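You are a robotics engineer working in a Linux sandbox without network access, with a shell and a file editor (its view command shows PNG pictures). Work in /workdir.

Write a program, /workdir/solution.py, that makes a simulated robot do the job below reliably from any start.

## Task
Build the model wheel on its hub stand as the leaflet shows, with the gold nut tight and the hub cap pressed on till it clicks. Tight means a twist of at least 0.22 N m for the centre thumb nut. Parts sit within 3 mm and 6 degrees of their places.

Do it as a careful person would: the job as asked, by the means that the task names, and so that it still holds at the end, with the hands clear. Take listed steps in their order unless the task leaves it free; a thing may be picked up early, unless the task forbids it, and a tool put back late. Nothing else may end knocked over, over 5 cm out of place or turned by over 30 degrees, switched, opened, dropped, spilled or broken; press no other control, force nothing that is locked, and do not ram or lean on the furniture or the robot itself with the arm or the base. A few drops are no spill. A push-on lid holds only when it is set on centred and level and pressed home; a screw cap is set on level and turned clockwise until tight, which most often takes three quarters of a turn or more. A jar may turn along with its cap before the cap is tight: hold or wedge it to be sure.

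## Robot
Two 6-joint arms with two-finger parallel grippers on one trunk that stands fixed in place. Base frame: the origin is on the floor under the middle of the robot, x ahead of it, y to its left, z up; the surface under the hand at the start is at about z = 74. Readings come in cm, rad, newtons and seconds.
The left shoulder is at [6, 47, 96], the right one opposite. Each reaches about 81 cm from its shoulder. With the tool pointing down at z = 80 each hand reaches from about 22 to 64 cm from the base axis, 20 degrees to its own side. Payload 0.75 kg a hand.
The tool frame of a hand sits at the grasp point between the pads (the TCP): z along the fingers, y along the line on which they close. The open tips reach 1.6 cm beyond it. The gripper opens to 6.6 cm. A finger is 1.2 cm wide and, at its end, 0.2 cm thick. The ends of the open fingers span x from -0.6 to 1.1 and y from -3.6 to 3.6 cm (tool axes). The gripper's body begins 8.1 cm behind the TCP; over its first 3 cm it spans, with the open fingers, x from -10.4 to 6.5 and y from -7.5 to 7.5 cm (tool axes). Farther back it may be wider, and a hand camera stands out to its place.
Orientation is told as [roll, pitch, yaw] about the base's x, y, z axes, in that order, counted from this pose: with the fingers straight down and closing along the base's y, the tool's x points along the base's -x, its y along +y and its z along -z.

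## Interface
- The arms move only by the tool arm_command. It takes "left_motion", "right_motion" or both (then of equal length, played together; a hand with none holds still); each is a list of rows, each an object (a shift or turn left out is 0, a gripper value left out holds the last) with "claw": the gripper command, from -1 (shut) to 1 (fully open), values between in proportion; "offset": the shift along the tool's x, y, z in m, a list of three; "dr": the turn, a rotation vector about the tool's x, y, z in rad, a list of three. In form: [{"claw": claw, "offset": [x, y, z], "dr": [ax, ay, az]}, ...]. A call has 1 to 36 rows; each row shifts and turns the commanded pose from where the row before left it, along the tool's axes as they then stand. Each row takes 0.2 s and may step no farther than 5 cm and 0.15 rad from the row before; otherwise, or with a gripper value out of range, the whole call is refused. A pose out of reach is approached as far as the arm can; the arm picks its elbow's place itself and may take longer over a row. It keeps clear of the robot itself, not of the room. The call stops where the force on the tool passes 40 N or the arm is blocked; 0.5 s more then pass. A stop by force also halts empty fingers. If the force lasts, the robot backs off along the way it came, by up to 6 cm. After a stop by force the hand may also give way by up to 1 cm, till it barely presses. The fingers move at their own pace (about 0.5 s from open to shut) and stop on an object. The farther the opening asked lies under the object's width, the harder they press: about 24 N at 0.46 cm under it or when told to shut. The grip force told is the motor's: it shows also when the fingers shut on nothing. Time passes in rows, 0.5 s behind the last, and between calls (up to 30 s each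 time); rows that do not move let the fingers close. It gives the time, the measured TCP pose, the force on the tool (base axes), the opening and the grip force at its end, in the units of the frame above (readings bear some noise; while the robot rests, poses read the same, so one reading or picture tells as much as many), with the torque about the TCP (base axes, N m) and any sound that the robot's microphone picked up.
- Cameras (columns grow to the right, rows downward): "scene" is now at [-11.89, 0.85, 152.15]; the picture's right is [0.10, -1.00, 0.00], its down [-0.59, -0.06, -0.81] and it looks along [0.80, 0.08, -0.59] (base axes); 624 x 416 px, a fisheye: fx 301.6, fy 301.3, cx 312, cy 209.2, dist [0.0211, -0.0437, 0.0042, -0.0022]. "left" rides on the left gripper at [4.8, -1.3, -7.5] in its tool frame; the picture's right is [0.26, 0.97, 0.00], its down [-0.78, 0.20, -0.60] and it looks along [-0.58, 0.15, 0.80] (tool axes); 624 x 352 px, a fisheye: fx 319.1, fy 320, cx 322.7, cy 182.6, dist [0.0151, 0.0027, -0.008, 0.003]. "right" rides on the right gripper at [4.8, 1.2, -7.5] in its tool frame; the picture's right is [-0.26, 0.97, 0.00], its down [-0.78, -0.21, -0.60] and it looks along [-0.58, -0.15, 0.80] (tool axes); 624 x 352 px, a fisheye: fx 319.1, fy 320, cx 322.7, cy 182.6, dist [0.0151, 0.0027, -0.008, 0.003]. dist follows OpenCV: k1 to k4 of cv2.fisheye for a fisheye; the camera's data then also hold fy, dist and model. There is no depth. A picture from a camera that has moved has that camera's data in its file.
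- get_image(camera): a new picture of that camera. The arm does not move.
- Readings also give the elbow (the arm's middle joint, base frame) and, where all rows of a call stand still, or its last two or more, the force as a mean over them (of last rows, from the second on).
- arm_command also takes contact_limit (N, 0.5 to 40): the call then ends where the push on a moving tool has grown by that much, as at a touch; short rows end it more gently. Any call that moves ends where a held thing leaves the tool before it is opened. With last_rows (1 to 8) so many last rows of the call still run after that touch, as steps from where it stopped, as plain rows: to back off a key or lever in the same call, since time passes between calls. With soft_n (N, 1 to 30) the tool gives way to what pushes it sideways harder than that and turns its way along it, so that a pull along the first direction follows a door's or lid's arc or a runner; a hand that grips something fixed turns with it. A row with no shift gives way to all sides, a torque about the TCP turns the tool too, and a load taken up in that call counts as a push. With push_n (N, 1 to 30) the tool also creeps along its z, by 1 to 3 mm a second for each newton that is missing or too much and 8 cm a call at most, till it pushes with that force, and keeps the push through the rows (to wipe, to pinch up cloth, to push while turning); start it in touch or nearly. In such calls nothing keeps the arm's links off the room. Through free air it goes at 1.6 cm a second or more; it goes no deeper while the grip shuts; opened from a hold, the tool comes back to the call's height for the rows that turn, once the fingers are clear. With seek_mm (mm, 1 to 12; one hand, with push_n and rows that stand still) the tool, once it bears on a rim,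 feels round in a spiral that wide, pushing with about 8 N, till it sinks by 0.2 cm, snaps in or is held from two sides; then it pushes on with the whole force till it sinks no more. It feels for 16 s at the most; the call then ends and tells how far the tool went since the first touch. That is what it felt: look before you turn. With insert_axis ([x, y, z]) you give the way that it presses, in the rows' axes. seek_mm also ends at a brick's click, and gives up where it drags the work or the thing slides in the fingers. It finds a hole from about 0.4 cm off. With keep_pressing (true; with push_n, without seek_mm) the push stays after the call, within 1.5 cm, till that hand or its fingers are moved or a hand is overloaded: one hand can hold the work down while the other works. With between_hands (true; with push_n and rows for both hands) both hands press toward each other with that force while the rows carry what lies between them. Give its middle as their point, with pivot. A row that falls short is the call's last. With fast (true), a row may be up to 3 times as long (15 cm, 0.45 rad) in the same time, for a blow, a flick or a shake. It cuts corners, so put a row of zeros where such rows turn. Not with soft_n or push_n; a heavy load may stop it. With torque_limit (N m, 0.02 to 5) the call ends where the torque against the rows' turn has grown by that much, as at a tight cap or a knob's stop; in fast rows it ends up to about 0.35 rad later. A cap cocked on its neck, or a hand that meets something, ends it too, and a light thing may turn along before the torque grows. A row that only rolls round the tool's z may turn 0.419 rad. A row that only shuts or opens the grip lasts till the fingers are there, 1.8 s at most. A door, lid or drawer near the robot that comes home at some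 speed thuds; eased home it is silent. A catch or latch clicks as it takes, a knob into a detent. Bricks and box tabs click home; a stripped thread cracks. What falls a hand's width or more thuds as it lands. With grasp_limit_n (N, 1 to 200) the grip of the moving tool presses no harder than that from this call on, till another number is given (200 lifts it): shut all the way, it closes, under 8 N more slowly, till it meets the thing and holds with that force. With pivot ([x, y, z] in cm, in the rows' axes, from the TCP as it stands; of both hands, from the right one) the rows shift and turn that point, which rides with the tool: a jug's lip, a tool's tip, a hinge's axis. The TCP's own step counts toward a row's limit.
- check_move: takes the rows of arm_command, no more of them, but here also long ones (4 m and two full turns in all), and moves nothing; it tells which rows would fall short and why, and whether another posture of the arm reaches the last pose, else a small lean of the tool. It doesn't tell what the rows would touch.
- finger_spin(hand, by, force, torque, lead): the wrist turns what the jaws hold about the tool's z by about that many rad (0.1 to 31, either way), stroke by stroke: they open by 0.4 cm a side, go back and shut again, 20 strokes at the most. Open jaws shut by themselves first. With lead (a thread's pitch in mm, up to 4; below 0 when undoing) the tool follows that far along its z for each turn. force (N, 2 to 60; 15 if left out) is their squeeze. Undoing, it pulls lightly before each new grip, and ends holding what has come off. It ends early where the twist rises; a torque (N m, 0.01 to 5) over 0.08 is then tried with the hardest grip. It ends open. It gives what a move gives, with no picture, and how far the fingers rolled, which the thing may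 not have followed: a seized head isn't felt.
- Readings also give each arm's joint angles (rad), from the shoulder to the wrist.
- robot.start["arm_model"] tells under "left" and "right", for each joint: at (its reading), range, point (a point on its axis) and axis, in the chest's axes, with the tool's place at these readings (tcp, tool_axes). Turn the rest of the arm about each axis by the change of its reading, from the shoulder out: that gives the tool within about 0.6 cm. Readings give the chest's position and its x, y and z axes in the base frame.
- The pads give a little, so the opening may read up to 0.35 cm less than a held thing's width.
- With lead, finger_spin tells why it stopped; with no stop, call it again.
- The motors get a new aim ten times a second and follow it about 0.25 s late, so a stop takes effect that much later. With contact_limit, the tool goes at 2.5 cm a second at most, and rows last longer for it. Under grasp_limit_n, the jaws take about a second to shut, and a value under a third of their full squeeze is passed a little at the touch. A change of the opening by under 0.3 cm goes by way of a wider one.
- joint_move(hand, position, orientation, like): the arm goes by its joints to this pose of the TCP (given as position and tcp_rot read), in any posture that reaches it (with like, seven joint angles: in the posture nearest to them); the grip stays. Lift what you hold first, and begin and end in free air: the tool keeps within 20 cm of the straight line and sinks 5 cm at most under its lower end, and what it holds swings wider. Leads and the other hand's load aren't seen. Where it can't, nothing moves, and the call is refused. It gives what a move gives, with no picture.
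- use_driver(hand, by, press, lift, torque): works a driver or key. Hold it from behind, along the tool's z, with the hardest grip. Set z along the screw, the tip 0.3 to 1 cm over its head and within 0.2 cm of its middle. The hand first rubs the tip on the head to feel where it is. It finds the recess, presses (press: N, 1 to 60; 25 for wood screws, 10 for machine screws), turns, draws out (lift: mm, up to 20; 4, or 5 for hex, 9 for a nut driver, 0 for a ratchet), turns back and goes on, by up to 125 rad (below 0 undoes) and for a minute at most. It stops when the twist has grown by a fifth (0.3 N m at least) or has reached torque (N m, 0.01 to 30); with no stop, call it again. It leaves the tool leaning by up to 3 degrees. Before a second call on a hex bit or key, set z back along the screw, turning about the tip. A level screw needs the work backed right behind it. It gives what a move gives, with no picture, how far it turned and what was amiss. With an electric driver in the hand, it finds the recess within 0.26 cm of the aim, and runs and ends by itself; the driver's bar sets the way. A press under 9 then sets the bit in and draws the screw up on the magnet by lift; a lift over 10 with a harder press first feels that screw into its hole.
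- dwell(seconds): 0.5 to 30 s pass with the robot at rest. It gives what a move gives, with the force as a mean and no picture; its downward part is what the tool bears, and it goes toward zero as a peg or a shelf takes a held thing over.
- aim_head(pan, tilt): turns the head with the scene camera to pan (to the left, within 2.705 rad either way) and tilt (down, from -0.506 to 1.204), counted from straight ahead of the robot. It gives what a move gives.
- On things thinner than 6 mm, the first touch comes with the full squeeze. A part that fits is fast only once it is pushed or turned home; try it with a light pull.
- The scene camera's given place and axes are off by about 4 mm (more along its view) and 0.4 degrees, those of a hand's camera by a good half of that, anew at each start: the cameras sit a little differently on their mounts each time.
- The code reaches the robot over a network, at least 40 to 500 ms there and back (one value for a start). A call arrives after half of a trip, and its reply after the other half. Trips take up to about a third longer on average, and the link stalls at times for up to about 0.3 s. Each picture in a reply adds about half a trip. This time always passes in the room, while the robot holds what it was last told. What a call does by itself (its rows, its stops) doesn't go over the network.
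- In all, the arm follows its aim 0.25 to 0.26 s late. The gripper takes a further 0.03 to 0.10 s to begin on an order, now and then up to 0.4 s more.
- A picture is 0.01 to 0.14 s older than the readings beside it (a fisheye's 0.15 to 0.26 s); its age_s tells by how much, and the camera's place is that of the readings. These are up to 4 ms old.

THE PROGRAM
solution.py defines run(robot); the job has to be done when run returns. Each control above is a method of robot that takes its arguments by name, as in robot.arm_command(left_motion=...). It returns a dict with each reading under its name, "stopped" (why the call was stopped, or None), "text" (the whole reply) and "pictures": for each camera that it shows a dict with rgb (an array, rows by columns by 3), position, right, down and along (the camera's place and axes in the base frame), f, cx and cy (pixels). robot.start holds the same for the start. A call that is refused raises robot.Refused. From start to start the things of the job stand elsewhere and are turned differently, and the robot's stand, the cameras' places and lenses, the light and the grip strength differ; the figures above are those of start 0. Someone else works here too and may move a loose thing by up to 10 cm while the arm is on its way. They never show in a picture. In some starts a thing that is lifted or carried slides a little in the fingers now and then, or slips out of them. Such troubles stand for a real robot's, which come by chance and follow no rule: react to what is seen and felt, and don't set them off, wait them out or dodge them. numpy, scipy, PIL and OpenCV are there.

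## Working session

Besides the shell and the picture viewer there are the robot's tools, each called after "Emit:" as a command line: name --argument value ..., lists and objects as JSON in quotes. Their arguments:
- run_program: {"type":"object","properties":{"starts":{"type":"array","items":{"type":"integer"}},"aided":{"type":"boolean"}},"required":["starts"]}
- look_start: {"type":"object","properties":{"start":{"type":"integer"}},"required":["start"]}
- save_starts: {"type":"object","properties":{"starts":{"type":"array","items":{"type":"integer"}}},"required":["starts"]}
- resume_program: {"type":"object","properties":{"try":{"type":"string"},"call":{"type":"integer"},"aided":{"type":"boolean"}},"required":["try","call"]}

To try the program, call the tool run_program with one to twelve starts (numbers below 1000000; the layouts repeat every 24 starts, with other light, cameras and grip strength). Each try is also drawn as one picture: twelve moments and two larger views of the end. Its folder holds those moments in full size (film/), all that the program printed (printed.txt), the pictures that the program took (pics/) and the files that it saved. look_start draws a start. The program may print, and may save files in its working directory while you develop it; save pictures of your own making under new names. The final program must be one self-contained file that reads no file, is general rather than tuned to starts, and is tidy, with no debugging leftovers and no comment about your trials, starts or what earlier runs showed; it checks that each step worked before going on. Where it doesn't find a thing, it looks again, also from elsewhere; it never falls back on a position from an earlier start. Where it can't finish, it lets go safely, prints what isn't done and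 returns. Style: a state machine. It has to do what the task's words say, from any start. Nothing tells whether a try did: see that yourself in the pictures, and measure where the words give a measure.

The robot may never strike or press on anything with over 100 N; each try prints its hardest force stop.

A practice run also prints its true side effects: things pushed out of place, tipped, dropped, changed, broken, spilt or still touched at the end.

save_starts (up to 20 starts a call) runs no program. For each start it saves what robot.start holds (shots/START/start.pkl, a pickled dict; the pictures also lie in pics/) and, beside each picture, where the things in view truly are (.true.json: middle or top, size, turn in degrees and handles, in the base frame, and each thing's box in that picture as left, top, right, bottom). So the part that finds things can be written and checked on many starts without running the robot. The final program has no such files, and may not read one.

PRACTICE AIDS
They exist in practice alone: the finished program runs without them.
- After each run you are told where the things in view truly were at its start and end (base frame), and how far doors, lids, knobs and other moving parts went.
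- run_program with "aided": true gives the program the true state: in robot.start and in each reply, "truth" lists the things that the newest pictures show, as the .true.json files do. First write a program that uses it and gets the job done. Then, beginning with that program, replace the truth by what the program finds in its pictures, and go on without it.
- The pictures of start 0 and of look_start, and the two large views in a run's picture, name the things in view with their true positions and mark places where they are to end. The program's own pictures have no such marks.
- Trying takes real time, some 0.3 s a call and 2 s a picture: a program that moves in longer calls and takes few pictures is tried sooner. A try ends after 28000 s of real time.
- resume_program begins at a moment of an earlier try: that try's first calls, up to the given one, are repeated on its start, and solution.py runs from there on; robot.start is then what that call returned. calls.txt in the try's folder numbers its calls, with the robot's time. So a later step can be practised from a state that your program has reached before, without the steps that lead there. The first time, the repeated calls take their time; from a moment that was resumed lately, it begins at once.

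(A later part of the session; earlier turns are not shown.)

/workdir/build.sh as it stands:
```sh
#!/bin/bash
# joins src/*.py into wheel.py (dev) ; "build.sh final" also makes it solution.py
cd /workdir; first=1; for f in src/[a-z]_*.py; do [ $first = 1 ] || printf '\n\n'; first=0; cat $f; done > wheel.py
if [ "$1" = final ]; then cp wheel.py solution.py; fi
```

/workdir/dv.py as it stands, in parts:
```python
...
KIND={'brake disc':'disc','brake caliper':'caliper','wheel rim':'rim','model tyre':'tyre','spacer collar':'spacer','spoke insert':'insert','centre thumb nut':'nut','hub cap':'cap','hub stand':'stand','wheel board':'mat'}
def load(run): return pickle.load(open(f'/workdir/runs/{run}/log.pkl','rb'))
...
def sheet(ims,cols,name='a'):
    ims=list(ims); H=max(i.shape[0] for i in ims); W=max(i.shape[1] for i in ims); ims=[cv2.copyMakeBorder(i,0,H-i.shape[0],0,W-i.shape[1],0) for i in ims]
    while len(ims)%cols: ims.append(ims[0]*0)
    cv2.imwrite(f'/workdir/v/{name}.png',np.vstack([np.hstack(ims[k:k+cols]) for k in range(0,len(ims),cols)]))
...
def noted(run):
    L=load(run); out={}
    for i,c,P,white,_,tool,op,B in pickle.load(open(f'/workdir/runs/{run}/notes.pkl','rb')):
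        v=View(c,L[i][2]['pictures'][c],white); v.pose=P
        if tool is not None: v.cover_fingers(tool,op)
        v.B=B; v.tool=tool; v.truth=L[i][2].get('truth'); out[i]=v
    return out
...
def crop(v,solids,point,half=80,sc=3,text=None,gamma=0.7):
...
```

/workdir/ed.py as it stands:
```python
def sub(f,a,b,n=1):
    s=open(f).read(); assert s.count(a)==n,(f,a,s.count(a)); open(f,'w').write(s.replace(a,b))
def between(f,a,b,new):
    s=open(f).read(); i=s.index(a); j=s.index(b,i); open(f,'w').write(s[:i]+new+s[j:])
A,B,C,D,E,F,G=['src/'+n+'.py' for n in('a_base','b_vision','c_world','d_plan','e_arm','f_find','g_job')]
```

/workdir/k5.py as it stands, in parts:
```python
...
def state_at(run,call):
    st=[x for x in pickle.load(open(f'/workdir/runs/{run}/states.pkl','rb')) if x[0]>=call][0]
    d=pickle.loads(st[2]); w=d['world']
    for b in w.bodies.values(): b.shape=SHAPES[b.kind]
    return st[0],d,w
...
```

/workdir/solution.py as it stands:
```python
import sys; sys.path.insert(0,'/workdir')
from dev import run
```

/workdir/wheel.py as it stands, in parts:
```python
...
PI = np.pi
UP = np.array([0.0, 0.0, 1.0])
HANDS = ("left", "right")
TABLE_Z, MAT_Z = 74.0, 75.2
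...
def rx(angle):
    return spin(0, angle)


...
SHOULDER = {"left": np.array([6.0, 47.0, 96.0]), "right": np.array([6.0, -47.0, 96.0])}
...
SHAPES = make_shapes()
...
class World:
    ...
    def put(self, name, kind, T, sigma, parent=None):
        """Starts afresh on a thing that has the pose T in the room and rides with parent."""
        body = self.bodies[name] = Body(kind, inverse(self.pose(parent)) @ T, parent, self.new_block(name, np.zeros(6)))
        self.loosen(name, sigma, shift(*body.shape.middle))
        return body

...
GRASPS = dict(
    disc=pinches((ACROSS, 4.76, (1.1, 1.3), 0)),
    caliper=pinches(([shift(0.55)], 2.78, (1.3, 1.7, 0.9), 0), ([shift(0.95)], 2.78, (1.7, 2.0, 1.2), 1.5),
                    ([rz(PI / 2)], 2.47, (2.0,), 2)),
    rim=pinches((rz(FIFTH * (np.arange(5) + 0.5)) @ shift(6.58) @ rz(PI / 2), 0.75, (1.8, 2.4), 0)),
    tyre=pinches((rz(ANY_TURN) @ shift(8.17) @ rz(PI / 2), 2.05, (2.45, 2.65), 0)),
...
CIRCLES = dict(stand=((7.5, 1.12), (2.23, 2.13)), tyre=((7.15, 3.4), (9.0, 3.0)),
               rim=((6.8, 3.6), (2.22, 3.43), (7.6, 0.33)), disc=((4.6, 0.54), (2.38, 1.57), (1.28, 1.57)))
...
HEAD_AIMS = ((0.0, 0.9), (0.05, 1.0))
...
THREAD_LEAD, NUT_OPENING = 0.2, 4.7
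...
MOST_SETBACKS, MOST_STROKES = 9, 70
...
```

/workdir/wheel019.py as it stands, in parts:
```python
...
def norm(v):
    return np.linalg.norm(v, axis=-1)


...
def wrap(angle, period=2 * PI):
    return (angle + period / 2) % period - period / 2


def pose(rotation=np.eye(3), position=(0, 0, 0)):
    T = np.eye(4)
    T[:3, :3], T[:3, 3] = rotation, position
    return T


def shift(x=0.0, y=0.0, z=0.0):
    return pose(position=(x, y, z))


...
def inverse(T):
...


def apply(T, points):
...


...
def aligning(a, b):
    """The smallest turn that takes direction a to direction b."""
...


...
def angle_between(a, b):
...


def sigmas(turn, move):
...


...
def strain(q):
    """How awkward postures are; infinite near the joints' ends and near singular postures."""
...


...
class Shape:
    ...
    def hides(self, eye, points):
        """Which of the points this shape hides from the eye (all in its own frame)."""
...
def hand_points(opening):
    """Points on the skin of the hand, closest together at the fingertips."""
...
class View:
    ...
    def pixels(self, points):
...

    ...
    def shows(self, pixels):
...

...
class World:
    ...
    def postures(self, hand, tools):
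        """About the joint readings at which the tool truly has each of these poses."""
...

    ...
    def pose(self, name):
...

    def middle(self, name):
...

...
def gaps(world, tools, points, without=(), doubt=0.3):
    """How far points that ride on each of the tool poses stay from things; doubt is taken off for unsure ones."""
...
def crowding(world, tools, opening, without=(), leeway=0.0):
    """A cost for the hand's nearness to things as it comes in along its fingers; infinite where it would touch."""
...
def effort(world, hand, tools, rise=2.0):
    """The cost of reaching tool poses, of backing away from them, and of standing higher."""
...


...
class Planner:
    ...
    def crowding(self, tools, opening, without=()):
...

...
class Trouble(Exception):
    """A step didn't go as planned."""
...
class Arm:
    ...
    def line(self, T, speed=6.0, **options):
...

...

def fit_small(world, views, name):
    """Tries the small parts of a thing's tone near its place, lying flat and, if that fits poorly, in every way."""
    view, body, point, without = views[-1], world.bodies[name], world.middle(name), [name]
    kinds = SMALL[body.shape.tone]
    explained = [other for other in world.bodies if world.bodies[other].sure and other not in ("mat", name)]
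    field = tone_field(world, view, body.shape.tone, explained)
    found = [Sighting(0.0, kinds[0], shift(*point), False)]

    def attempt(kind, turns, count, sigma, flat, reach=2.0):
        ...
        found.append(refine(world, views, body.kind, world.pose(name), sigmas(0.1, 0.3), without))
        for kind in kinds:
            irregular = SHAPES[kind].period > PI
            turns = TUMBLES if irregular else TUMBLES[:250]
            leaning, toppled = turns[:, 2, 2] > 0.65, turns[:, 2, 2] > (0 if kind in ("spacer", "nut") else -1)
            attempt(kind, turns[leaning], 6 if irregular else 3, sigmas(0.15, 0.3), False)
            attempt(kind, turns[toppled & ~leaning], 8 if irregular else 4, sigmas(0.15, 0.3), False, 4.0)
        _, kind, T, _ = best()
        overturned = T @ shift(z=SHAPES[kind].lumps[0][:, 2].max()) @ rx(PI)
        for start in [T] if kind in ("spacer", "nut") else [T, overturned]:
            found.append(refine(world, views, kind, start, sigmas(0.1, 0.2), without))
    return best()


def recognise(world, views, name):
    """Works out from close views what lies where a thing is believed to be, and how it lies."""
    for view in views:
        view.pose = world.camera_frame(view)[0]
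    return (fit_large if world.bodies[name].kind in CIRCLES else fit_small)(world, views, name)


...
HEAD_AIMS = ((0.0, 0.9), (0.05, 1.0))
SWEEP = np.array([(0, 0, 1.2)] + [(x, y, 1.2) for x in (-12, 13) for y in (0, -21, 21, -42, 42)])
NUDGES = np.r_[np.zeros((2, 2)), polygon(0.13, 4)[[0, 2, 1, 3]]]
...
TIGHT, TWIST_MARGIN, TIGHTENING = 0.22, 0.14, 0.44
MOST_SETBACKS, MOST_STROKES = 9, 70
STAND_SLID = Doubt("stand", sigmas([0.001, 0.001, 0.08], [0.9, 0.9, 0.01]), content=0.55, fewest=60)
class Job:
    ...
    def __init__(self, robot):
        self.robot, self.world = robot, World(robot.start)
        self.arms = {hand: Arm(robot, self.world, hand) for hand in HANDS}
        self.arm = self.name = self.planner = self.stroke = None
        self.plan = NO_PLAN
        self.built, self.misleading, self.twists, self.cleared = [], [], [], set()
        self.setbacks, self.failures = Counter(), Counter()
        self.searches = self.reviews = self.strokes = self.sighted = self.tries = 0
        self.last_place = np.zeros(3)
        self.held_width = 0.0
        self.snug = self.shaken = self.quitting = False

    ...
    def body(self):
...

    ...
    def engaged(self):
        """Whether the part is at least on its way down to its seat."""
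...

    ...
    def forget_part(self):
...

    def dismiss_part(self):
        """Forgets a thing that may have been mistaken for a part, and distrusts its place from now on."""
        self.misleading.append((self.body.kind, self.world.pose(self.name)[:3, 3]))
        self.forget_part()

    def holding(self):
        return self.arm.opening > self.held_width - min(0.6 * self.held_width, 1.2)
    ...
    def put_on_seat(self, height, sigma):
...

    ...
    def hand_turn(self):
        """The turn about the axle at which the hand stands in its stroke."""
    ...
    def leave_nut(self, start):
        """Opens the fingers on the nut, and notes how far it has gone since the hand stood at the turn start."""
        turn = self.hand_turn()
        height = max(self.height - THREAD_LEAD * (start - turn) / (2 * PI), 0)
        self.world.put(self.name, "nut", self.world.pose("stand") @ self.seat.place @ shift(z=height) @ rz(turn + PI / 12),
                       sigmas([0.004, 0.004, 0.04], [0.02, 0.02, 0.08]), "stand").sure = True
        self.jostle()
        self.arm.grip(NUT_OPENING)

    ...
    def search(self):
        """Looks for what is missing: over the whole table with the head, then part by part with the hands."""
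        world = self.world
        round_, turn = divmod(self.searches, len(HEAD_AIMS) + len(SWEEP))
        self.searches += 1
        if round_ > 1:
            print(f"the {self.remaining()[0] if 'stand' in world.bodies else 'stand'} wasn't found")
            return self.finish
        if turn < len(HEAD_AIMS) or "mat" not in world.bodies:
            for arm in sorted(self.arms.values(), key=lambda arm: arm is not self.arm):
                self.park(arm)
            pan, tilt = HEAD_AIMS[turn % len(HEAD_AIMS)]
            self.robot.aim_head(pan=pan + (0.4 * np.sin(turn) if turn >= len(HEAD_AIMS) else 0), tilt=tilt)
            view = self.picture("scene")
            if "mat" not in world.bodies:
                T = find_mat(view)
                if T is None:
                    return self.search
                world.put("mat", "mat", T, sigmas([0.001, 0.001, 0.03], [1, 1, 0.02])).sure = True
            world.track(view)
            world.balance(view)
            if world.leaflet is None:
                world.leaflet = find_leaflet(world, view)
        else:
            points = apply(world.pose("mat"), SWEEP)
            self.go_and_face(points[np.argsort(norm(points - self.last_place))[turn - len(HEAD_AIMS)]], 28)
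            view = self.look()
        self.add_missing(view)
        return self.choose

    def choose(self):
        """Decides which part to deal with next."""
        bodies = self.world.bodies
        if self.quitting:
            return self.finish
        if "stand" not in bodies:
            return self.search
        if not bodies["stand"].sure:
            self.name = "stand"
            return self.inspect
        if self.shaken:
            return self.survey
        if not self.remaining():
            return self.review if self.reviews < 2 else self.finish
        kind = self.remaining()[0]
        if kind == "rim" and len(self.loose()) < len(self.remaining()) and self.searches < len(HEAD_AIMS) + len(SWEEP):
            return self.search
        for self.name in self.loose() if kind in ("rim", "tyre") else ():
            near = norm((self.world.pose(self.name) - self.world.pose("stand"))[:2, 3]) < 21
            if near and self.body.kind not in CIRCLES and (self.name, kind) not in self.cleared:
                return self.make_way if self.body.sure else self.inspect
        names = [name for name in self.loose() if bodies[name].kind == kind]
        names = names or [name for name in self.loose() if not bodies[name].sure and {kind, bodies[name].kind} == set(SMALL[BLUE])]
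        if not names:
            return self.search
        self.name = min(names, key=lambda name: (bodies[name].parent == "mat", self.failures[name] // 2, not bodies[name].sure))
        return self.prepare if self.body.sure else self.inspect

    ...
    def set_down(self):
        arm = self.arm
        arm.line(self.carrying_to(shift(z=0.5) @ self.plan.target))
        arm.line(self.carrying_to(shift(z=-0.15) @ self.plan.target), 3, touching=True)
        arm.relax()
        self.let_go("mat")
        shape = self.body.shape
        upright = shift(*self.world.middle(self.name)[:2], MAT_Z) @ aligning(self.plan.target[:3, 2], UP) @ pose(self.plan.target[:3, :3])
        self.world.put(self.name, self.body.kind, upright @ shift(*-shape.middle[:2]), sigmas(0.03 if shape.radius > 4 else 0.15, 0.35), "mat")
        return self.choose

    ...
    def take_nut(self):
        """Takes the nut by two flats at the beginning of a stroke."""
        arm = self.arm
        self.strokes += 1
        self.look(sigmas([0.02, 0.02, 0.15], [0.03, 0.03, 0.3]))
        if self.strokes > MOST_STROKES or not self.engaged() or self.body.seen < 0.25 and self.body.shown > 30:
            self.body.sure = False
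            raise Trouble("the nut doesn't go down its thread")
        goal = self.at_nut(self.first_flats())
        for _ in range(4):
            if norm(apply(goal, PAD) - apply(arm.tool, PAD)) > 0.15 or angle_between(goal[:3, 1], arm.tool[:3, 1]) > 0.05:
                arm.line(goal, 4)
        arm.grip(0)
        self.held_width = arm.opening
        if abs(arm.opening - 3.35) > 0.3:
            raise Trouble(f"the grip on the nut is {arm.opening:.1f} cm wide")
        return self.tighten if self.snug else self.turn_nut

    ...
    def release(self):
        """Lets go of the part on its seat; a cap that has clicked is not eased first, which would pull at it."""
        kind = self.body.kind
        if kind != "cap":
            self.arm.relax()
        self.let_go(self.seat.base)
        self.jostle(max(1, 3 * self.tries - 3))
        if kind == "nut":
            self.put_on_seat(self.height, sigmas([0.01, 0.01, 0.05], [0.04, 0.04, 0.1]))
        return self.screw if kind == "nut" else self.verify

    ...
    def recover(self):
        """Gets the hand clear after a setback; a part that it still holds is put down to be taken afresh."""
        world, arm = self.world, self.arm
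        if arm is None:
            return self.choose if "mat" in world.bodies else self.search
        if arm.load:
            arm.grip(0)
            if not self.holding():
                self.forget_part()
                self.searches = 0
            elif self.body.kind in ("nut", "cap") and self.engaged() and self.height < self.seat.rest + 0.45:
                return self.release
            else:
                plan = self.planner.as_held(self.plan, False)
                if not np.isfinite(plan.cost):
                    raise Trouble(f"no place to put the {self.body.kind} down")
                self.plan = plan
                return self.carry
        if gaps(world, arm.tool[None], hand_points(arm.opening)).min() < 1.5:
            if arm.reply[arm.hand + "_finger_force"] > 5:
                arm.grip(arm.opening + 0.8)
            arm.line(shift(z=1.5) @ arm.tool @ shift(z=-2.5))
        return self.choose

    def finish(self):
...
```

```bash
cd /workdir && awk '$1>=393 && $1<=412 || $1>=520 && $1<=545' runs/019_start204/dev.txt | cut -c1-190; grep -n "68\.\|67\." runs/019_start204/dev.txt | cut -c1-150 | head -20
```

```text
396 690 pick insert 7 w 0.49 cpu 0.2
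396 690    DROP insert 0.71
397 693 !! carry: let go on purpose
397 693 carry insert 7  cpu 0.1
398 694 recover insert 7  cpu 0.0
398 694 prepare insert 10 right cost 0.3 final 1 open 2.4 skew [0. 0.] tilt 8 pitch 7 cpu 0.5
400 698     look insert [ 30.93 -14.08  75.05] seen 0.96 shown 182 tilt 0/0 err [0.13 0.12 0.05] dyaw -0
404 703 pick insert 10 w 0.48 cpu 0.3
404 703    DROP insert 0.47
405 707 !! carry: let go on purpose
405 707 carry insert 10  cpu 0.1
406 708 recover insert 10  cpu 0.0
406 708 prepare insert 12 right cost 2.0 final 1 open 2.4 skew [0. 0.] tilt 45 pitch 45 cpu 0.3
408 712     look insert [ 67.47 -10.96  75.06] seen 0.02 shown 207 tilt 1/0 err [-1.13 -5.76  0.06] dyaw -0
408 712 !! pick: the insert doesn't lie as it did
408 712 pick insert 12 w 6.59 cpu 0.2
409 714 recover insert 12  cpu 0.0
411 718     look insert [ 35.39 -35.89  76.36] seen 0.74 shown 159 tilt 1/0 err [-0.01  0.01  0.16] dyaw 0
411 718     rec insert 1.03 flat
521 884 release insert 17  cpu 0.0
523 886     look insert [51.88 -2.75 80.43] seen 0.79 shown 127 tilt 0/0 err [0.18 0.05 0.03] dyaw -0 off [-0.03 -0.1   0.04] 1 w 6.55 wheel 0.75/1257
523 886 verify insert 17  cpu 0.3
523 886 accept insert 17 insert [51.88 -2.75 80.43] seen 0.79 shown 127 tilt 0/0 err [0.18 0.05 0.03] dyaw -0 | stand [46.9  -4.31 79.43] seen 0.57 shown 16 tilt 0/0 err [0.2  0.09 0.03] dya
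525 889     look cap [68.12 -4.51 74.67] seen 0.21 shown 72 tilt 13/0 err [26.72 34.09 -1.33]
525 889     rec cap 0.40 tilt 31
527 894     look cap [68.12 -4.51 74.67] seen 0.08 shown 62 tilt 13/0 err [26.72 34.09 -1.33]
527 894     rec insert 0.85 flat
527 894 inspect cap 18 insert [68.67 -5.32 76.01] seen 0.14 shown 170 tilt 0/0 err [ 0.07 -0.12  1.01] dyaw 0 cpu 1.7
527 894 !! prepare: no way to take the insert
527 894 prepare cap 18  cpu 0.4
527 894 recover cap 18  cpu 0.0
529 899     look insert [68.67 -5.32 76.01] seen 0.31 shown 151 tilt 0/0 err [ 0.07 -0.12  1.01] dyaw 0
529 899     rec insert 0.82 tilt 1
531 906     look insert [68.71 -5.71 75.56] seen 0.55 shown 123 tilt 1/0 err [ 0.11 -0.51  0.56] dyaw -0
531 906     rec insert 0.81 tilt 1
531 906 inspect cap 18 insert [68.87 -5.24 74.95] seen 0.66 shown 112 tilt 2/0 err [ 0.27 -0.04 -0.05] dyaw 0 cpu 2.5
531 906 !! prepare: no way to take the insert
531 906 prepare cap 18  cpu 0.3
531 906 recover cap 18  cpu 0.0
533 911     look insert [68.87 -5.24 74.96] seen 0.84 shown 131 tilt 2/0 err [ 0.27 -0.04 -0.04] dyaw 0
533 911     rec insert 0.95 flat
533 911 inspect cap 18 insert [68.73 -5.35 75.5 ] seen 0.80 shown 138 tilt 0/0 err [ 0.13 -0.15  0.5 ] dyaw 0 cpu 0.4
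533 911 !! prepare: no way to take the insert
533 911 prepare cap 18  cpu 0.4
533 911 recover cap 18  cpu 0.0
536 919     new cap [68.28 -4.22 74.78] seen 0.00 shown 0 tilt 0/0 err [26.88 34.38 -1.22]
536 919 search cap 18  cpu 0.2
538 924     look cap [68.28 -4.22 74.79] seen 0.23 shown 70 tilt 0/0 err [26.88 34.38 -1.21]
538 924     rec cap 0.49 tilt 120
540 928     look cap [68.28 -4.22 74.78] seen 0.12 shown 53 tilt 0/0 err [26.88 34.38 -1.22]
540 928     rec cap 0.29 tilt 23
542 933     look cap [67.87 -4.33 74.83] seen 0.45 shown 47 tilt 20/0 err [26.47 34.27 -1.17]
542 933     rec cap 0.45 tilt 22
542 933 inspect cap 19 cap [67.79 -4.3  74.92] seen 0.46 shown 47 tilt 22/0 err [26.39 34.3  -1.08] cpu 4.4
545 940 search cap 19  cpu 0.2
62:88 142 inspect insert 12 insert [ 67.62 -10.86  75.01] seen 0.67 shown 160 tilt 0/0 err [0.42 0.04 0.01] dyaw -0 cpu 0.4
246:408 712     look insert [ 67.47 -10.96  75.06] seen 0.02 shown 207 tilt 1/0 err [-1.13 -5.76  0.06] dyaw -0
284:462 793     look insert [ 67.47 -10.96  75.06] seen 0.00 shown 139 tilt 0/0 err [-1.13 -5.76  0.06] dyaw -0
286:464 796     look insert [ 67.47 -10.96  75.06] seen 0.00 shown 149 tilt 0/0 err [-1.13 -5.76  0.06] dyaw -0
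288:466 802     look insert [ 67.47 -10.96  75.06] seen 0.01 shown 157 tilt 0/0 err [-1.13 -5.76  0.06] dyaw -0
298:473 813     new cap [68.25 -4.23 74.78] seen 0.00 shown 0 tilt 0/0 err [26.85 34.37 -1.22]
334:525 889     look cap [68.12 -4.51 74.67] seen 0.21 shown 72 tilt 13/0 err [26.72 34.09 -1.33]
336:527 894     look cap [68.12 -4.51 74.67] seen 0.08 shown 62 tilt 13/0 err [26.72 34.09 -1.33]
338:527 894 inspect cap 18 insert [68.67 -5.32 76.01] seen 0.14 shown 170 tilt 0/0 err [ 0.07 -0.12  1.01] dyaw 0 cpu 1.7
342:529 899     look insert [68.67 -5.32 76.01] seen 0.31 shown 151 tilt 0/0 err [ 0.07 -0.12  1.01] dyaw 0
344:531 906     look insert [68.71 -5.71 75.56] seen 0.55 shown 123 tilt 1/0 err [ 0.11 -0.51  0.56] dyaw -0
346:531 906 inspect cap 18 insert [68.87 -5.24 74.95] seen 0.66 shown 112 tilt 2/0 err [ 0.27 -0.04 -0.05] dyaw 0 cpu 2.5
350:533 911     look insert [68.87 -5.24 74.96] seen 0.84 shown 131 tilt 2/0 err [ 0.27 -0.04 -0.04] dyaw 0
352:533 911 inspect cap 18 insert [68.73 -5.35 75.5 ] seen 0.80 shown 138 tilt 0/0 err [ 0.13 -0.15  0.5 ] dyaw 0 cpu 0.4
356:536 919     new cap [68.28 -4.22 74.78] seen 0.00 shown 0 tilt 0/0 err [26.88 34.38 -1.22]
358:538 924     look cap [68.28 -4.22 74.79] seen 0.23 shown 70 tilt 0/0 err [26.88 34.38 -1.21]
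360:540 928     look cap [68.28 -4.22 74.78] seen 0.12 shown 53 tilt 0/0 err [26.88 34.38 -1.22]
362:542 933     look cap [67.87 -4.33 74.83] seen 0.45 shown 47 tilt 20/0 err [26.47 34.27 -1.17]
364:542 933 inspect cap 19 cap [67.79 -4.3  74.92] seen 0.46 shown 47 tilt 22/0 err [26.39 34.3  -1.08] cpu 4.4
366:547 944     look cap [67.9  -4.29 74.83] seen 0.42 shown 44 tilt 22/0 err [26.5  34.31 -1.17]
```

```bash
cd /workdir && awk '$1>=405 && $1<=425' runs/019_start206/dev.txt | cut -c1-190; echo; awk '$1>=386 && $1<=445' runs/019_start210/dev.txt | cut -c1-190
```

```text
405 765 pick insert 8 w 0.48 cpu 0.2
405 765    DROP insert 0.62
406 767 !! carry: let go on purpose
406 767 carry insert 8  cpu 0.1
407 768 recover insert 8  cpu 0.0
410 775     look insert [ 27.31 -32.05  76.2 ] seen 0.45 shown 138 tilt 23/23 err [0.01 0.05 0.2 ] dyaw -4
410 775     rec insert 1.16 tilt 24
412 778     look insert [ 27.11 -32.02  76.19] seen 0.76 shown 152 tilt 23/23 err [-0.19  0.08  0.19] dyaw -1
412 778     rec insert 1.04 tilt 23
412 778 inspect insert 9 insert [ 27.09 -32.03  76.12] seen 0.76 shown 151 tilt 23/23 err [-0.21  0.07  0.12] dyaw -0 cpu 2.1
412 778 prepare insert 9 right cost 1.5 final 1 open 2.4 skew [0. 0.] tilt 39 pitch 45 cpu 0.4
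414 784     look insert [ 27.11 -32.02  76.17] seen 0.85 shown 211 tilt 23/23 err [-0.19  0.08  0.17] dyaw -0
418 790 !! pick: the right arm stopped: stopped in row 1 (right hand): the force on the tool passed its limit at 40 N (the readings are from after the stop); the commanded pose is now the me
418 790 pick insert 9 w 0.48 cpu 0.1
420 793 recover insert 9  cpu 0.0
420 793 prepare insert 9 right cost 3.5 final 1 open 2.6 skew [0.35 0.  ] tilt 29 pitch 30 cpu 0.7
422 795     look insert [ 27.12 -31.98  76.16] seen 0.90 shown 204 tilt 24/23 err [-0.18 -0.08  0.16] dyaw -1

387 771 pick insert 9 w 0.48 cpu 0.4
387 771    DROP insert 0.89
388 775 !! carry: let go on purpose
388 775 carry insert 9  cpu 0.1
389 776 recover insert 9  cpu 0.0
391 778     look insert [ 31.78 -20.11  76.32] seen 0.90 shown 129 tilt 1/0 err [0.48 0.39 0.12] dyaw 0
391 778     rec insert 1.01 flat
391 778 inspect insert 8 insert [ 31.77 -20.15  76.21] seen 0.93 shown 126 tilt 0/0 err [0.47 0.35 0.01] dyaw 1 cpu 0.3
391 778 prepare insert 8 right cost 0.3 final 1 open 2.4 skew [0. 0.] tilt 8 pitch 8 cpu 0.5
393 784     look insert [ 31.78 -20.14  76.22] seen 0.90 shown 208 tilt 0/0 err [0.48 0.36 0.02] dyaw 1
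398 791 pick insert 8 w 0.48 cpu 0.1
400 796     look insert [39.16 -2.6  83.82] seen 0.87 shown 134 tilt 2/1 err [0.36 0.5  0.12] dyaw 1 off [ 0.55 -0.1   3.42] 2 w 0.48 wheel 0.41/533
400 796 carry insert 8  cpu 0.4
402 798     look insert [39.47 -2.22 83.6 ] seen 0.78 shown 135 tilt 3/1 err [0.37 0.58 0.1 ] dyaw 0 off [ 1.05 -0.11  3.2 ] 3 w 0.48 wheel 0.38/573
404 802 !! fit: the right arm stopped: stopped in row 6 (right hand): the force on the tool passed its limit at 40 N (the readings are from after the stop); the commanded pose is now the mea
404 802 fit insert 8  cpu 0.3
405 803 recover insert 8  cpu 0.1
407 806     look insert [ 44.   -18.98  77.6 ] seen 0.90 shown 136 tilt 1/2 err [0.5  0.52 0.1 ] dyaw 1
407 806 carry insert 8  cpu 0.3
412 815 set_down insert 8  cpu 0.0
414 816     look insert [ 44.12 -18.27  76.28] seen 0.94 shown 164 tilt 1/0 err [0.52 0.63 0.08] dyaw 1
414 816     rec insert 1.21 flat
414 816 inspect insert 8 insert [ 44.16 -18.24  76.22] seen 0.93 shown 164 tilt 0/0 err [0.56 0.66 0.02] dyaw 0 cpu 0.4
414 816 prepare insert 8 right cost 0.3 final 1 open 2.4 skew [0. 0.] tilt 15 pitch 15 cpu 0.5
416 819     look insert [ 44.15 -18.25  76.23] seen 0.94 shown 204 tilt 0/0 err [0.55 0.65 0.03] dyaw 0
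421 827 pick insert 8 w 0.48 cpu 0.2
423 830     look insert [38.95 -2.89 83.97] seen 0.81 shown 144 tilt 2/1 err [0.35 0.51 0.17] dyaw 0 off [ 0.32 -0.12  3.57] 2 w 0.48 wheel 0.39/584
423 830 carry insert 8  cpu 0.4
425 833     look insert [39.45 -2.33 83.67] seen 0.76 shown 146 tilt 2/1 err [0.35 0.47 0.17] dyaw 1 off [ 1.08 -0.15  3.27] 2 w 0.48 wheel 0.42/604
427 837 !! fit: the right arm stopped: stopped in row 6 (right hand): the force on the tool passed its limit at 40 N (the readings are from after the stop); the commanded pose is now the mea
427 837 fit insert 8  cpu 0.4
428 838 recover insert 8  cpu 0.1
430 841     look insert [ 46.84 -16.2   77.44] seen 0.93 shown 145 tilt 1/2 err [0.54 0.6  0.14] dyaw 0
430 841 carry insert 8  cpu 0.3
435 849 set_down insert 8  cpu 0.0
437 851     look insert [ 43.29 -36.16  76.38] seen 0.84 shown 139 tilt 1/0 err [0.69 0.54 0.18] dyaw 1
437 851     rec insert 1.01 flat
437 851 inspect insert 10 insert [ 43.37 -36.18  76.22] seen 0.83 shown 136 tilt 0/0 err [0.77 0.52 0.02] dyaw 1 cpu 0.4
437 851 prepare insert 10 right cost 0.5 final 1 open 2.4 skew [0. 0.] tilt 15 pitch 15 cpu 0.6
439 856     look insert [ 43.33 -36.14  76.26] seen 0.92 shown 202 tilt 0/0 err [0.73 0.56 0.06] dyaw 1
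443 862 pick insert 10 w 0.48 cpu 0.2
445 866     look insert [44.75 -3.56 82.92] seen 0.82 shown 143 tilt 0/1 err [0.45 0.64 0.12] dyaw 1 off [-0.15 -0.29  2.51] 0 w 0.48 wheel 0.42/522
445 866 carry insert 10  cpu 0.4
```

```bash
cd /workdir && cat > m1.py <<'E'
from k5 import *
i,d,w=state_at('019_start204',531); name=d['name']; print(i,name,w.middle(name))
b=w.bodies[name]; G=GRASPS['insert']
for hand in HANDS:
    tools=w.pose(name)@G.tools; q=w.postures(hand,tools); s=strain(q); e=effort(w,hand,tools)
    ok=np.isfinite(s); print(hand,'strain ok',ok.sum(),'effort ok',np.isfinite(e).sum())
    for k in np.nonzero((q[:,2]>0.05)&(tools[:,2,2]<-0.1))[0]:
        print(k,'w',G.widths[k],'tilt %.0f'%np.degrees(angle_between(tools[k,:3,2],-UP)),q[k],'s %.2f e %.2f'%(s[k],e[k]),'crowd',crowding(w,tools[k][None],G.widths[k]+0.9), 'gap %.2f'%gaps(w,tools[k][None],hand_points(G.widths[k]+0.9)).min())
E
python m1.py
```

```text
531 cap 18 [68.87 -5.24 74.95]
left strain ok 0 effort ok 0
right strain ok 0 effort ok 0
14 w 0.6 tilt 77 [ 0.56  1.52  0.65  2.62  0.4  -2.71] s inf e inf crowd [inf] gap -3.82
15 w 0.6 tilt 69 [ 0.56  1.48  0.63  2.31  0.24 -2.4 ] s inf e inf crowd [inf] gap -2.45
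16 w 0.6 tilt 62 [ 0.56  1.47  0.56  1.29  0.15 -1.38] s inf e inf crowd [inf] gap -1.04
17 w 0.6 tilt 54 [ 0.57  1.51  0.41  0.42  0.31 -0.52] s inf e inf crowd [inf] gap -0.28
78 w 0.6 tilt 47 [0.57 1.59 0.18 0.19 0.56 2.86] s inf e inf crowd [inf] gap -1.49
79 w 0.6 tilt 54 [0.57 1.49 0.47 0.49 0.28 2.55] s inf e inf crowd [inf] gap -3.32
80 w 0.6 tilt 62 [0.56 1.47 0.59 1.46 0.15 1.58] s inf e inf crowd [inf] gap -3.89
81 w 0.6 tilt 69 [0.56 1.49 0.65 2.36 0.25 0.69] s inf e inf crowd [inf] gap -5.57
82 w 0.6 tilt 77 [0.56 1.54 0.65 2.63 0.41 0.42] s inf e inf crowd [inf] gap -7.13
110 w 0.6 tilt 77 [ 0.56  1.52  0.66  2.62  0.4  -2.71] s inf e inf crowd [inf] gap -3.60
111 w 0.6 tilt 69 [ 0.56  1.48  0.64  2.31  0.24 -2.4 ] s inf e inf crowd [inf] gap -2.23
112 w 0.6 tilt 62 [ 0.56  1.47  0.57  1.29  0.15 -1.38] s inf e inf crowd [inf] gap -0.82
113 w 0.6 tilt 54 [ 0.57  1.5   0.42  0.42  0.31 -0.51] s inf e inf crowd [inf] gap -0.27
174 w 0.6 tilt 47 [0.57 1.58 0.19 0.19 0.56 2.86] s inf e inf crowd [inf] gap -1.27
175 w 0.6 tilt 54 [0.57 1.48 0.47 0.49 0.28 2.56] s inf e inf crowd [inf] gap -3.10
176 w 0.6 tilt 62 [0.56 1.47 0.6  1.46 0.15 1.59] s inf e inf crowd [inf] gap -3.67
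177 w 0.6 tilt 69 [0.56 1.49 0.65 2.36 0.25 0.69] s inf e inf crowd [inf] gap -5.35
178 w 0.6 tilt 77 [0.56 1.53 0.66 2.63 0.41 0.42] s inf e inf crowd [inf] gap -6.91
```

```bash
cd /workdir && ls -d runs/01[0-9]_* | wc -l; du -sh runs; df -h /workdir | tail -1; cat > m2.py <<'E'
from dv import *
import glob
m=load('019_start204')[0][2]['arm_model']['right']; print([ (j['range']) for j in (m['joints'] if 'joints' in m else m) if isinstance(j,dict)] if not isinstance(m,dict) or 'joints' in m else m)
for f in sorted(glob.glob('runs/01[0-9]_*/log.pkl')):
    run=f.split('/')[1]; L=load(run); first=[]; out={}
    for i,l in enumerate(L):
        for t in l[2].get('truth') or []:
            if t['name'] not in KIND or 'centre' not in t: continue
            c=np.array(t['centre'])
            if i<6:
                first.append((t['name'],c,t['yaw'])); continue
            for n,c0,y0 in first:
                if n==t['name'] and abs(wrap(t['yaw']-y0,360))<1.5 and 2.5<norm((c-c0)[:2])<10.6 and c[2]<77.1 and not any(n==n2 and norm(c-c2)<1 for n2,c2,_ in first):
                    out.setdefault((n,tuple(c0.round())),(i,c0,c))
    for (n,_),(i,c0,c) in out.items(): print(run,i,n,c0,'->',c,'d %.1f'%norm(c-c0),'reach %.1f -> %.1f'%tuple(min(norm(p-SHOULDER[h]) for h in HANDS) for p in(c0,c)),flush=True)
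E
timeout 570 python m2.py
```

```text
81
9.2G	runs
/dev/vda        252G   16G   66G  20% /
{'at': [0.73827, 0.24103, 0.0, 1.44251, -0.00017, 1.47323, 0.73391], 'range': [[-3.05433, 3.05433], [-1.81514, 1.22173], [0.0, 0.0], [0.03491, 3.10669], [-3.05433, 3.05433], [-1.8326, 2.19911], [-3.05433, 3.05433]], 'point': [[6.0, -47.0, -4.81], [6.0, -47.0, 0.0], [6.0, -47.0, 0.0], [15.57, -38.29, 27.71], [30.27, -24.92, 25.47], [37.62, -18.23, 24.34], [37.51, -18.34, 13.87]], 'axis': [[0.0, 0.0, 1.0], [-0.673, 0.7397, 0.0], [0.0, 0.0, 0.0], [-0.673, 0.7397, 0.0], [0.735, 0.6687, -0.1123], [-0.673, 0.7397, -0.0001], [-0.0111, -0.0102, -0.9999]], 'slides': [False, False, False, False, False, False, False], 'tcp': [37.41, -18.43, 4.37], 'tool_axes': [[-0.9999, -0.0034, 0.0103], [-0.0035, 0.9999, -0.0102], [-0.0103, -0.0102, -0.9999]]}
014_start51 81 spoke insert [60.7 -7.8 76.2] -> [ 59.9 -13.1  76.2] d 5.4 reach 70.1 -> 66.7
014_start56 118 spacer collar [ 37.8 -14.2  75.6] -> [ 36.3 -17.6  75.7] d 3.7 reach 50.0 -> 46.8
014_start59 169 centre thumb nut [46.3 20.  75.8] -> [44.5 14.6 75.8] d 5.7 reach 52.5 -> 54.2
015_start62 107 model tyre [39.  31.  76.9] -> [38.5 24.7 76.9] d 6.3 reach 41.3 -> 43.8
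015_start64 442 spoke insert [ 46.8 -33.4  76.2] -> [ 53.  -26.9  76.2] d 9.0 reach 47.3 -> 54.8
015_start68 12 brake disc [59.3 11.9 76. ] -> [54.2 12.7 76. ] d 5.2 reach 66.9 -> 62.4
018_start199 215 spacer collar [58.4 29.  75.6] -> [59.  36.2 75.6] d 7.2 reach 59.0 -> 57.8
019_start204 187 centre thumb nut [ 39.5 -24.3  75.8] -> [ 42.  -20.2  75.8] d 4.8 reach 45.2 -> 49.2
019_start204 407 spoke insert [ 67.2 -10.9  75. ] -> [68.6 -5.2 75. ] d 5.9 reach 74.1 -> 78.1
019_start205 206 centre thumb nut [28.6 -8.3 75.8] -> [31.3 -6.4 75.8] d 3.3 reach 49.2 -> 51.9
019_start206 513 spoke insert [28.4 -3.7 76.2] -> [30.3 -1.6 76.2] d 2.8 reach 52.6 -> 55.2
```

```bash
cd /workdir && cat > m3.py <<'E'
from dv import *
V=noted('019_start211'); p=np.array([53.6,3.8,75.6]); ims=[]
for i,v in V.items():
    if i>164 and v.shows(v.pixels(p)):
        T=v.B['tyre'][1]; hid=SHAPES['tyre'].hides(apply(inverse(T),v.eye),apply(inverse(T),p[None]))[0]
        print(i,v.camera,'d %.0f'%norm(v.eye-p),'hidden' if hid else '')
        if len(ims)<8 and (not hid or not ims): ims.append(cv2.resize(crop(v,[],p,70,3,str(i)),(300,300),interpolation=cv2.INTER_AREA))
sheet(ims,4)
E
python m3.py; awk '$1>=536 && $1<=720' runs/019_start213/dev.txt | grep -v "   look" | cut -c1-170 | head -70
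```

```text
167 scene d 100 hidden
171 right d 60 hidden
174 scene d 100 hidden
180 right d 32 hidden
182 right d 32 hidden
184 right d 47 hidden
186 right d 44 hidden
190 right d 33 hidden
194 right d 36 hidden
198 right d 49 hidden
211 left d 35 hidden
216 right d 29 hidden
218 right d 33 hidden
231 scene d 100 hidden
235 right d 51 hidden
238 scene d 100 hidden
264 right d 41 hidden
268 right d 34 hidden
287 left d 33 
536 1127 pick insert 8 w 0.51 cpu 0.2
536 1127    DROP insert 0.26
537 1130 !! carry: let go on purpose
537 1130 carry insert 8  cpu 0.1
538 1131 recover insert 8  cpu 0.0
540 1134     rec insert 1.01 flat
540 1134 inspect insert 9 insert [ 53.15 -34.94  76.22] seen 0.83 shown 151 tilt 0/0 err [0.15 0.76 0.02] dyaw 1 cpu 0.3
540 1134 prepare insert 9 right cost 0.6 final 1 open 2.4 skew [0. 0.] tilt 30 pitch 30 cpu 0.2
546 1145 pick insert 9 w 0.51 cpu 0.1
548 1150 carry insert 9  cpu 0.4
556 1164 fit insert 9  cpu 0.9
564 1177 fit insert 9  cpu 0.8
574 1201 fit insert 9  cpu 0.8
577 1207 release insert 9  cpu 0.0
579 1210 verify insert 9  cpu 0.3
579 1210 accept insert 9 insert [48.24 -2.18 80.4 ] seen 0.87 shown 71 tilt 0/0 err [-0.16  0.82  0.  ] dyaw -0 | stand [51.3   1.86 79.41] seen 0.60 shown 22 tilt 0/0 er
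581 1214     rec insert 1.05 flat
583 1218     rec insert 0.99 flat
583 1218 inspect insert 11 insert [ 36.13 -36.47  75.01] seen 0.74 shown 147 tilt 0/0 err [0.13 0.63 0.01] dyaw 1 cpu 3.0
583 1218 prepare insert 11 right cost 2.4 final 0 open 2.4 skew [0. 0.] tilt 0 pitch 0 cpu 0.7
590 1234 pick insert 11 w 0.51 cpu 0.2
592 1239 carry insert 11  cpu 0.2
594 1244 !! set_down: the right arm stopped: stopped in row 7 (right hand): the force on the tool passed its limit at 42 N (the readings are from after the stop); the com
594 1244 set_down insert 11  cpu 0.0
595 1246 recover insert 11  cpu 0.1
597 1248 carry insert 11  cpu 0.4
599 1253 !! set_down: the right arm stopped: stopped in row 6 (right hand): the force on the tool passed its limit at 40 N (the readings are from after the stop); the com
599 1253 set_down insert 11  cpu 0.0
600 1255 recover insert 11  cpu 0.1
602 1259 carry insert 11  cpu 0.3
604 1264 !! set_down: the right arm stopped: stopped in row 6 (right hand): the force on the tool passed its limit at 47 N (the readings are from after the stop); the com
604 1264 set_down insert 11  cpu 0.0
605 1265 recover insert 11  cpu 0.1
607 1271 carry insert 11  cpu 0.3
612 1281 set_down insert 11  cpu 0.0
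614 1284     rec insert 0.85 flat
614 1284 inspect insert 12 insert [ 42.16 -43.54  75.02] seen 0.72 shown 162 tilt 0/0 err [0.16 0.56 0.02] dyaw 0 cpu 0.4
614 1284 prepare insert 12 right cost 1.8 final 1 open 2.4 skew [0. 0.] tilt 45 pitch 45 cpu 0.3
621 1299 pick insert 12 w 0.48 cpu 0.3
623 1304 carry insert 12  cpu 0.5
631 1318 fit insert 12  cpu 0.9
634 1324 release insert 12  cpu 0.0
636 1328 verify insert 12  cpu 0.3
636 1328 accept insert 12 insert [56.17  3.55 80.43] seen 0.79 shown 132 tilt 0/0 err [-0.33  0.85  0.03] dyaw 1 | stand [51.3   1.92 79.42] seen 0.52 shown 21 tilt 0/0 e
638 1331     rec insert 1.06 flat
638 1331 inspect insert 11 insert [41.68 -8.6  76.22] seen 0.86 shown 141 tilt 0/0 err [-0.12  0.7   0.02] dyaw 1 cpu 0.5
638 1331 prepare insert 11 left cost 0.7 final 1 open 2.4 skew [0. 0.] tilt 38 pitch 38 cpu 0.2
645 1350 pick insert 11 w 0.51 cpu 0.5
647 1356 carry insert 11  cpu 0.6
656 1371 fit insert 11  cpu 0.7
659 1377 release insert 11  cpu 0.0
661 1380 verify insert 11  cpu 0.4
661 1380 accept insert 11 insert [54.33 -2.34 80.43] seen 0.81 shown 136 tilt 0/0 err [-0.17  0.76  0.03] dyaw 1 | stand [51.34  1.86 79.42] seen 0.55 shown 19 tilt 0/0 e
664 1390     rec cap 0.97 flat
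666 1394     rec cap 0.99 flat
666 1394 inspect cap 10 cap [ 61.25 -29.56  75.99] seen 0.90 shown 73 tilt 0/0 err [ 0.05  0.84 -0.01] cpu 0.9
669 1401     new insert [ 41.96 -27.36  76.23] seen 0.00 shown 0 tilt 0/0 err [0.36 0.74 0.03] dyaw 1
669 1401     new insert [45.42 -6.17 76.68] seen 0.00 shown 0 tilt 0/0 err [-0.18  0.73  0.48] dyaw -1
669 1401 search cap 10  cpu 0.3
671 1405     rec insert 0.95 flat
671 1405 inspect insert 16 insert [ 41.64 -27.41  76.22] seen 0.78 shown 158 tilt 0/0 err [0.04 0.69 0.02] dyaw 1 cpu 0.5
671 1405 prepare insert 16 right cost 2.8 final 0 open 2.4 skew [0. 0.] tilt 7 pitch 7 cpu 1.2
677 1419 pick insert 16 w 0.51 cpu 0.2
679 1422 carry insert 16  cpu 0.2
684 1432 set_down insert 16  cpu 0.0
686 1434     rec insert 0.91 flat
686 1434 inspect insert 16 insert [ 41.75 -13.87  76.22] seen 0.81 shown 142 tilt 0/0 err [-0.15  0.63  0.02] dyaw 1 cpu 0.6
686 1434 prepare insert 16 left cost 0.8 final 1 open 2.4 skew [0. 0.] tilt 38 pitch 38 cpu 0.2
693 1452 pick insert 16 w 0.48 cpu 0.6
695 1457 carry insert 16  cpu 1.1
```

View /workdir/v/a.png

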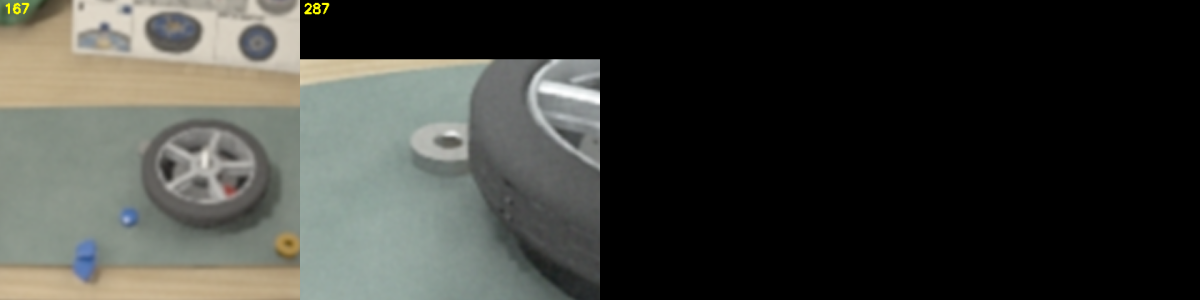

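```bash
cd /workdir && python - <<'E'
from ed import *
# sweep behind the wheel
sub(G,"SWEEP = np.array([(0, 0, 1.2)] + [(x, y, 1.2) for x in (-12, 13) for y in (0, -21, 21, -42, 42)])",
"""# Where the hands look for what the head doesn't find: all over the mat, and at and behind the wheel.
SWEEP = np.array([(x, y, 1.2) for x in (-12, 13) for y in (0, -21, 21, -42, 42)])
WHEEL_SWEEP = np.array([(0, 0, 5), (8.5, 8.5, 0.5), (8.5, -8.5, 0.5)])
SEARCH_ROUND = len(HEAD_AIMS) + len(SWEEP) + len(WHEEL_SWEEP)""")
sub(G,"divmod(self.searches, len(HEAD_AIMS) + len(SWEEP))","divmod(self.searches, SEARCH_ROUND)")
sub(G,"self.searches < len(HEAD_AIMS) + len(SWEEP)","self.searches < SEARCH_ROUND")
sub(G,"""            points = apply(world.pose("mat"), SWEEP)
""","""            hub = world.pose("stand" if "stand" in world.bodies else "mat")[:3, 3]
            points = np.r_[apply(world.pose("mat"), SWEEP), hub + WHEEL_SWEEP]
""")
# search straight after a loss
sub(G,"""        world, arm = self.world, self.arm
        if arm is None:
            return self.choose if "mat" in world.bodies else self.search
""","""        world, arm, onward = self.world, self.arm, self.choose
        if arm is None:
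            return self.choose if "mat" in world.bodies else self.search
""")
sub(G,"""                self.forget_part()
                self.searches = 0
""","""                self.forget_part()
                self.searches, onward = 0, self.search
""")
sub(G,"""            arm.line(shift(z=1.5) @ arm.tool @ shift(z=-2.5))
        return self.choose
""","""            arm.line(shift(z=1.5) @ arm.tool @ shift(z=-2.5))
        return onward
""")
# the nut upside down
sub(G,"MOST_SETBACKS, MOST_STROKES = 9, 70","MOST_SETBACKS, MOST_TURNS = 9, 8.5")
sub(G,"self.searches = self.reviews = self.strokes = self.sighted = self.tries = 0","self.searches = self.reviews = self.sighted = self.tries = 0")
sub(G,"        self.held_width = 0.0\n","        self.held_width = self.turns = 0.0\n")
sub(G,"""        turn = self.hand_turn()
        height = max(self.height - THREAD_LEAD * (start - turn) / (2 * PI), 0)
""","""        turn = self.hand_turn()
        height = max(self.height - THREAD_LEAD * (start - turn) / (2 * PI), 0)
        self.turns += max(start - turn, 0.3) / (2 * PI)
""")
sub(G,"""        self.strokes += 1
""","")
sub(G,"""        if self.strokes > MOST_STROKES or not self.engaged() or self.body.seen < 0.25 and self.body.shown > 30:
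            self.body.sure = False
            raise Trouble("the nut doesn't go down its thread")
""","""        if self.turns > MOST_TURNS and self.height < 0.3 and not self.snug:
            self.body.local = self.body.local @ overturned(self.body.shape)
            raise Trouble("the nut turns without biting, so it is upside down")
        if self.turns > 2 * MOST_TURNS or not self.engaged() or self.body.seen < 0.25 and self.body.shown > 30:
            self.body.sure = False
            raise Trouble("the nut doesn't go down its thread")
""")
sub(G,"""        if kind == "nut":
            self.put_on_seat(""","""        if kind == "nut":
            self.turns = 0.0
            self.put_on_seat(""")
sub(F,"""        overturned = T @ shift(z=SHAPES[kind].lumps[0][:, 2].max()) @ rx(PI)
        for start in [T] if kind in ("spacer", "nut") else [T, overturned]:""","""        for start in [T] if kind in ("spacer", "nut") else [T, T @ overturned(SHAPES[kind])]:""")
sub(F,'''def fit_small(''','''def overturned(shape):
    """The pose in its own frame at which a shape's main lump fills the same room upside down."""
    return shift(z=shape.lumps[0][:, 2].max()) @ rx(PI)


def fit_small(''')
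sub(F,'''    return (fit_large if world.bodies[name].kind in CIRCLES else fit_small)(world, views, name)''',
'''    sighting = (fit_large if world.bodies[name].kind in CIRCLES else fit_small)(world, views, name)
    if sighting.kind == "nut" and sighting.pose[:3, 2] @ world.pose(name)[:3, 2] < -0.5:  # both its faces look alike
        return sighting._replace(pose=sighting.pose @ overturned(SHAPES["nut"]))
    return sighting''')
sub(G,"""        shape = self.body.shape
        upright = shift(*self.world.middle(self.name)[:2], MAT_Z) @ aligning(self.plan.target[:3, 2], UP) @ pose(self.plan.target[:3, :3])
        self.world.put(self.name, self.body.kind, upright @ shift(*-shape.middle[:2]), sigmas(0.03 if shape.radius > 4 else 0.15, 0.35), "mat")
""","""        shape, T = self.body.shape, self.plan.target
        if T[2, 2] > 0.45:  # it tips back onto its foot
            T = shift(*self.world.middle(self.name)[:2], MAT_Z) @ aligning(T[:3, 2], UP) @ pose(T[:3, :3]) @ shift(*-shape.middle[:2])
        self.world.put(self.name, self.body.kind, T, sigmas(0.03 if shape.radius > 4 else 0.15, 0.35), "mat")
""")
E
./build.sh; for r in runs/019_start2*; do echo -n "$r "; awk '/take_nut nut/{t=$0; match($0,/turn [-0-9.]+/); } /(turn_nut|tighten) nut/{n++} END{print n}' $r/dev.txt; done; cat lg.sh
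```

```text
runs/019_start204 20
runs/019_start205 20
runs/019_start206 20
runs/019_start207 16
runs/019_start208 69
runs/019_start209 20
runs/019_start210 17
runs/019_start211 
runs/019_start212 
runs/019_start213 28
runs/019_start214 16
runs/019_start215 26
#!/bin/bash
# lg.sh run from to [all]
awk -v a=$2 -v b=$3 '{n=$1; sub("#","",n); if(n+0>=a && n+0<=b) print}' /workdir/runs/$1/dev.txt | sed 's/cpu.*//; s/; the commanded pose.*//; s/  */ /g; s/\[ /[/g' | if [ "$4" = all ]; then cat; else grep -v " look \| rec "; fi | grep -v "stops so far" | cut -c1-170
```

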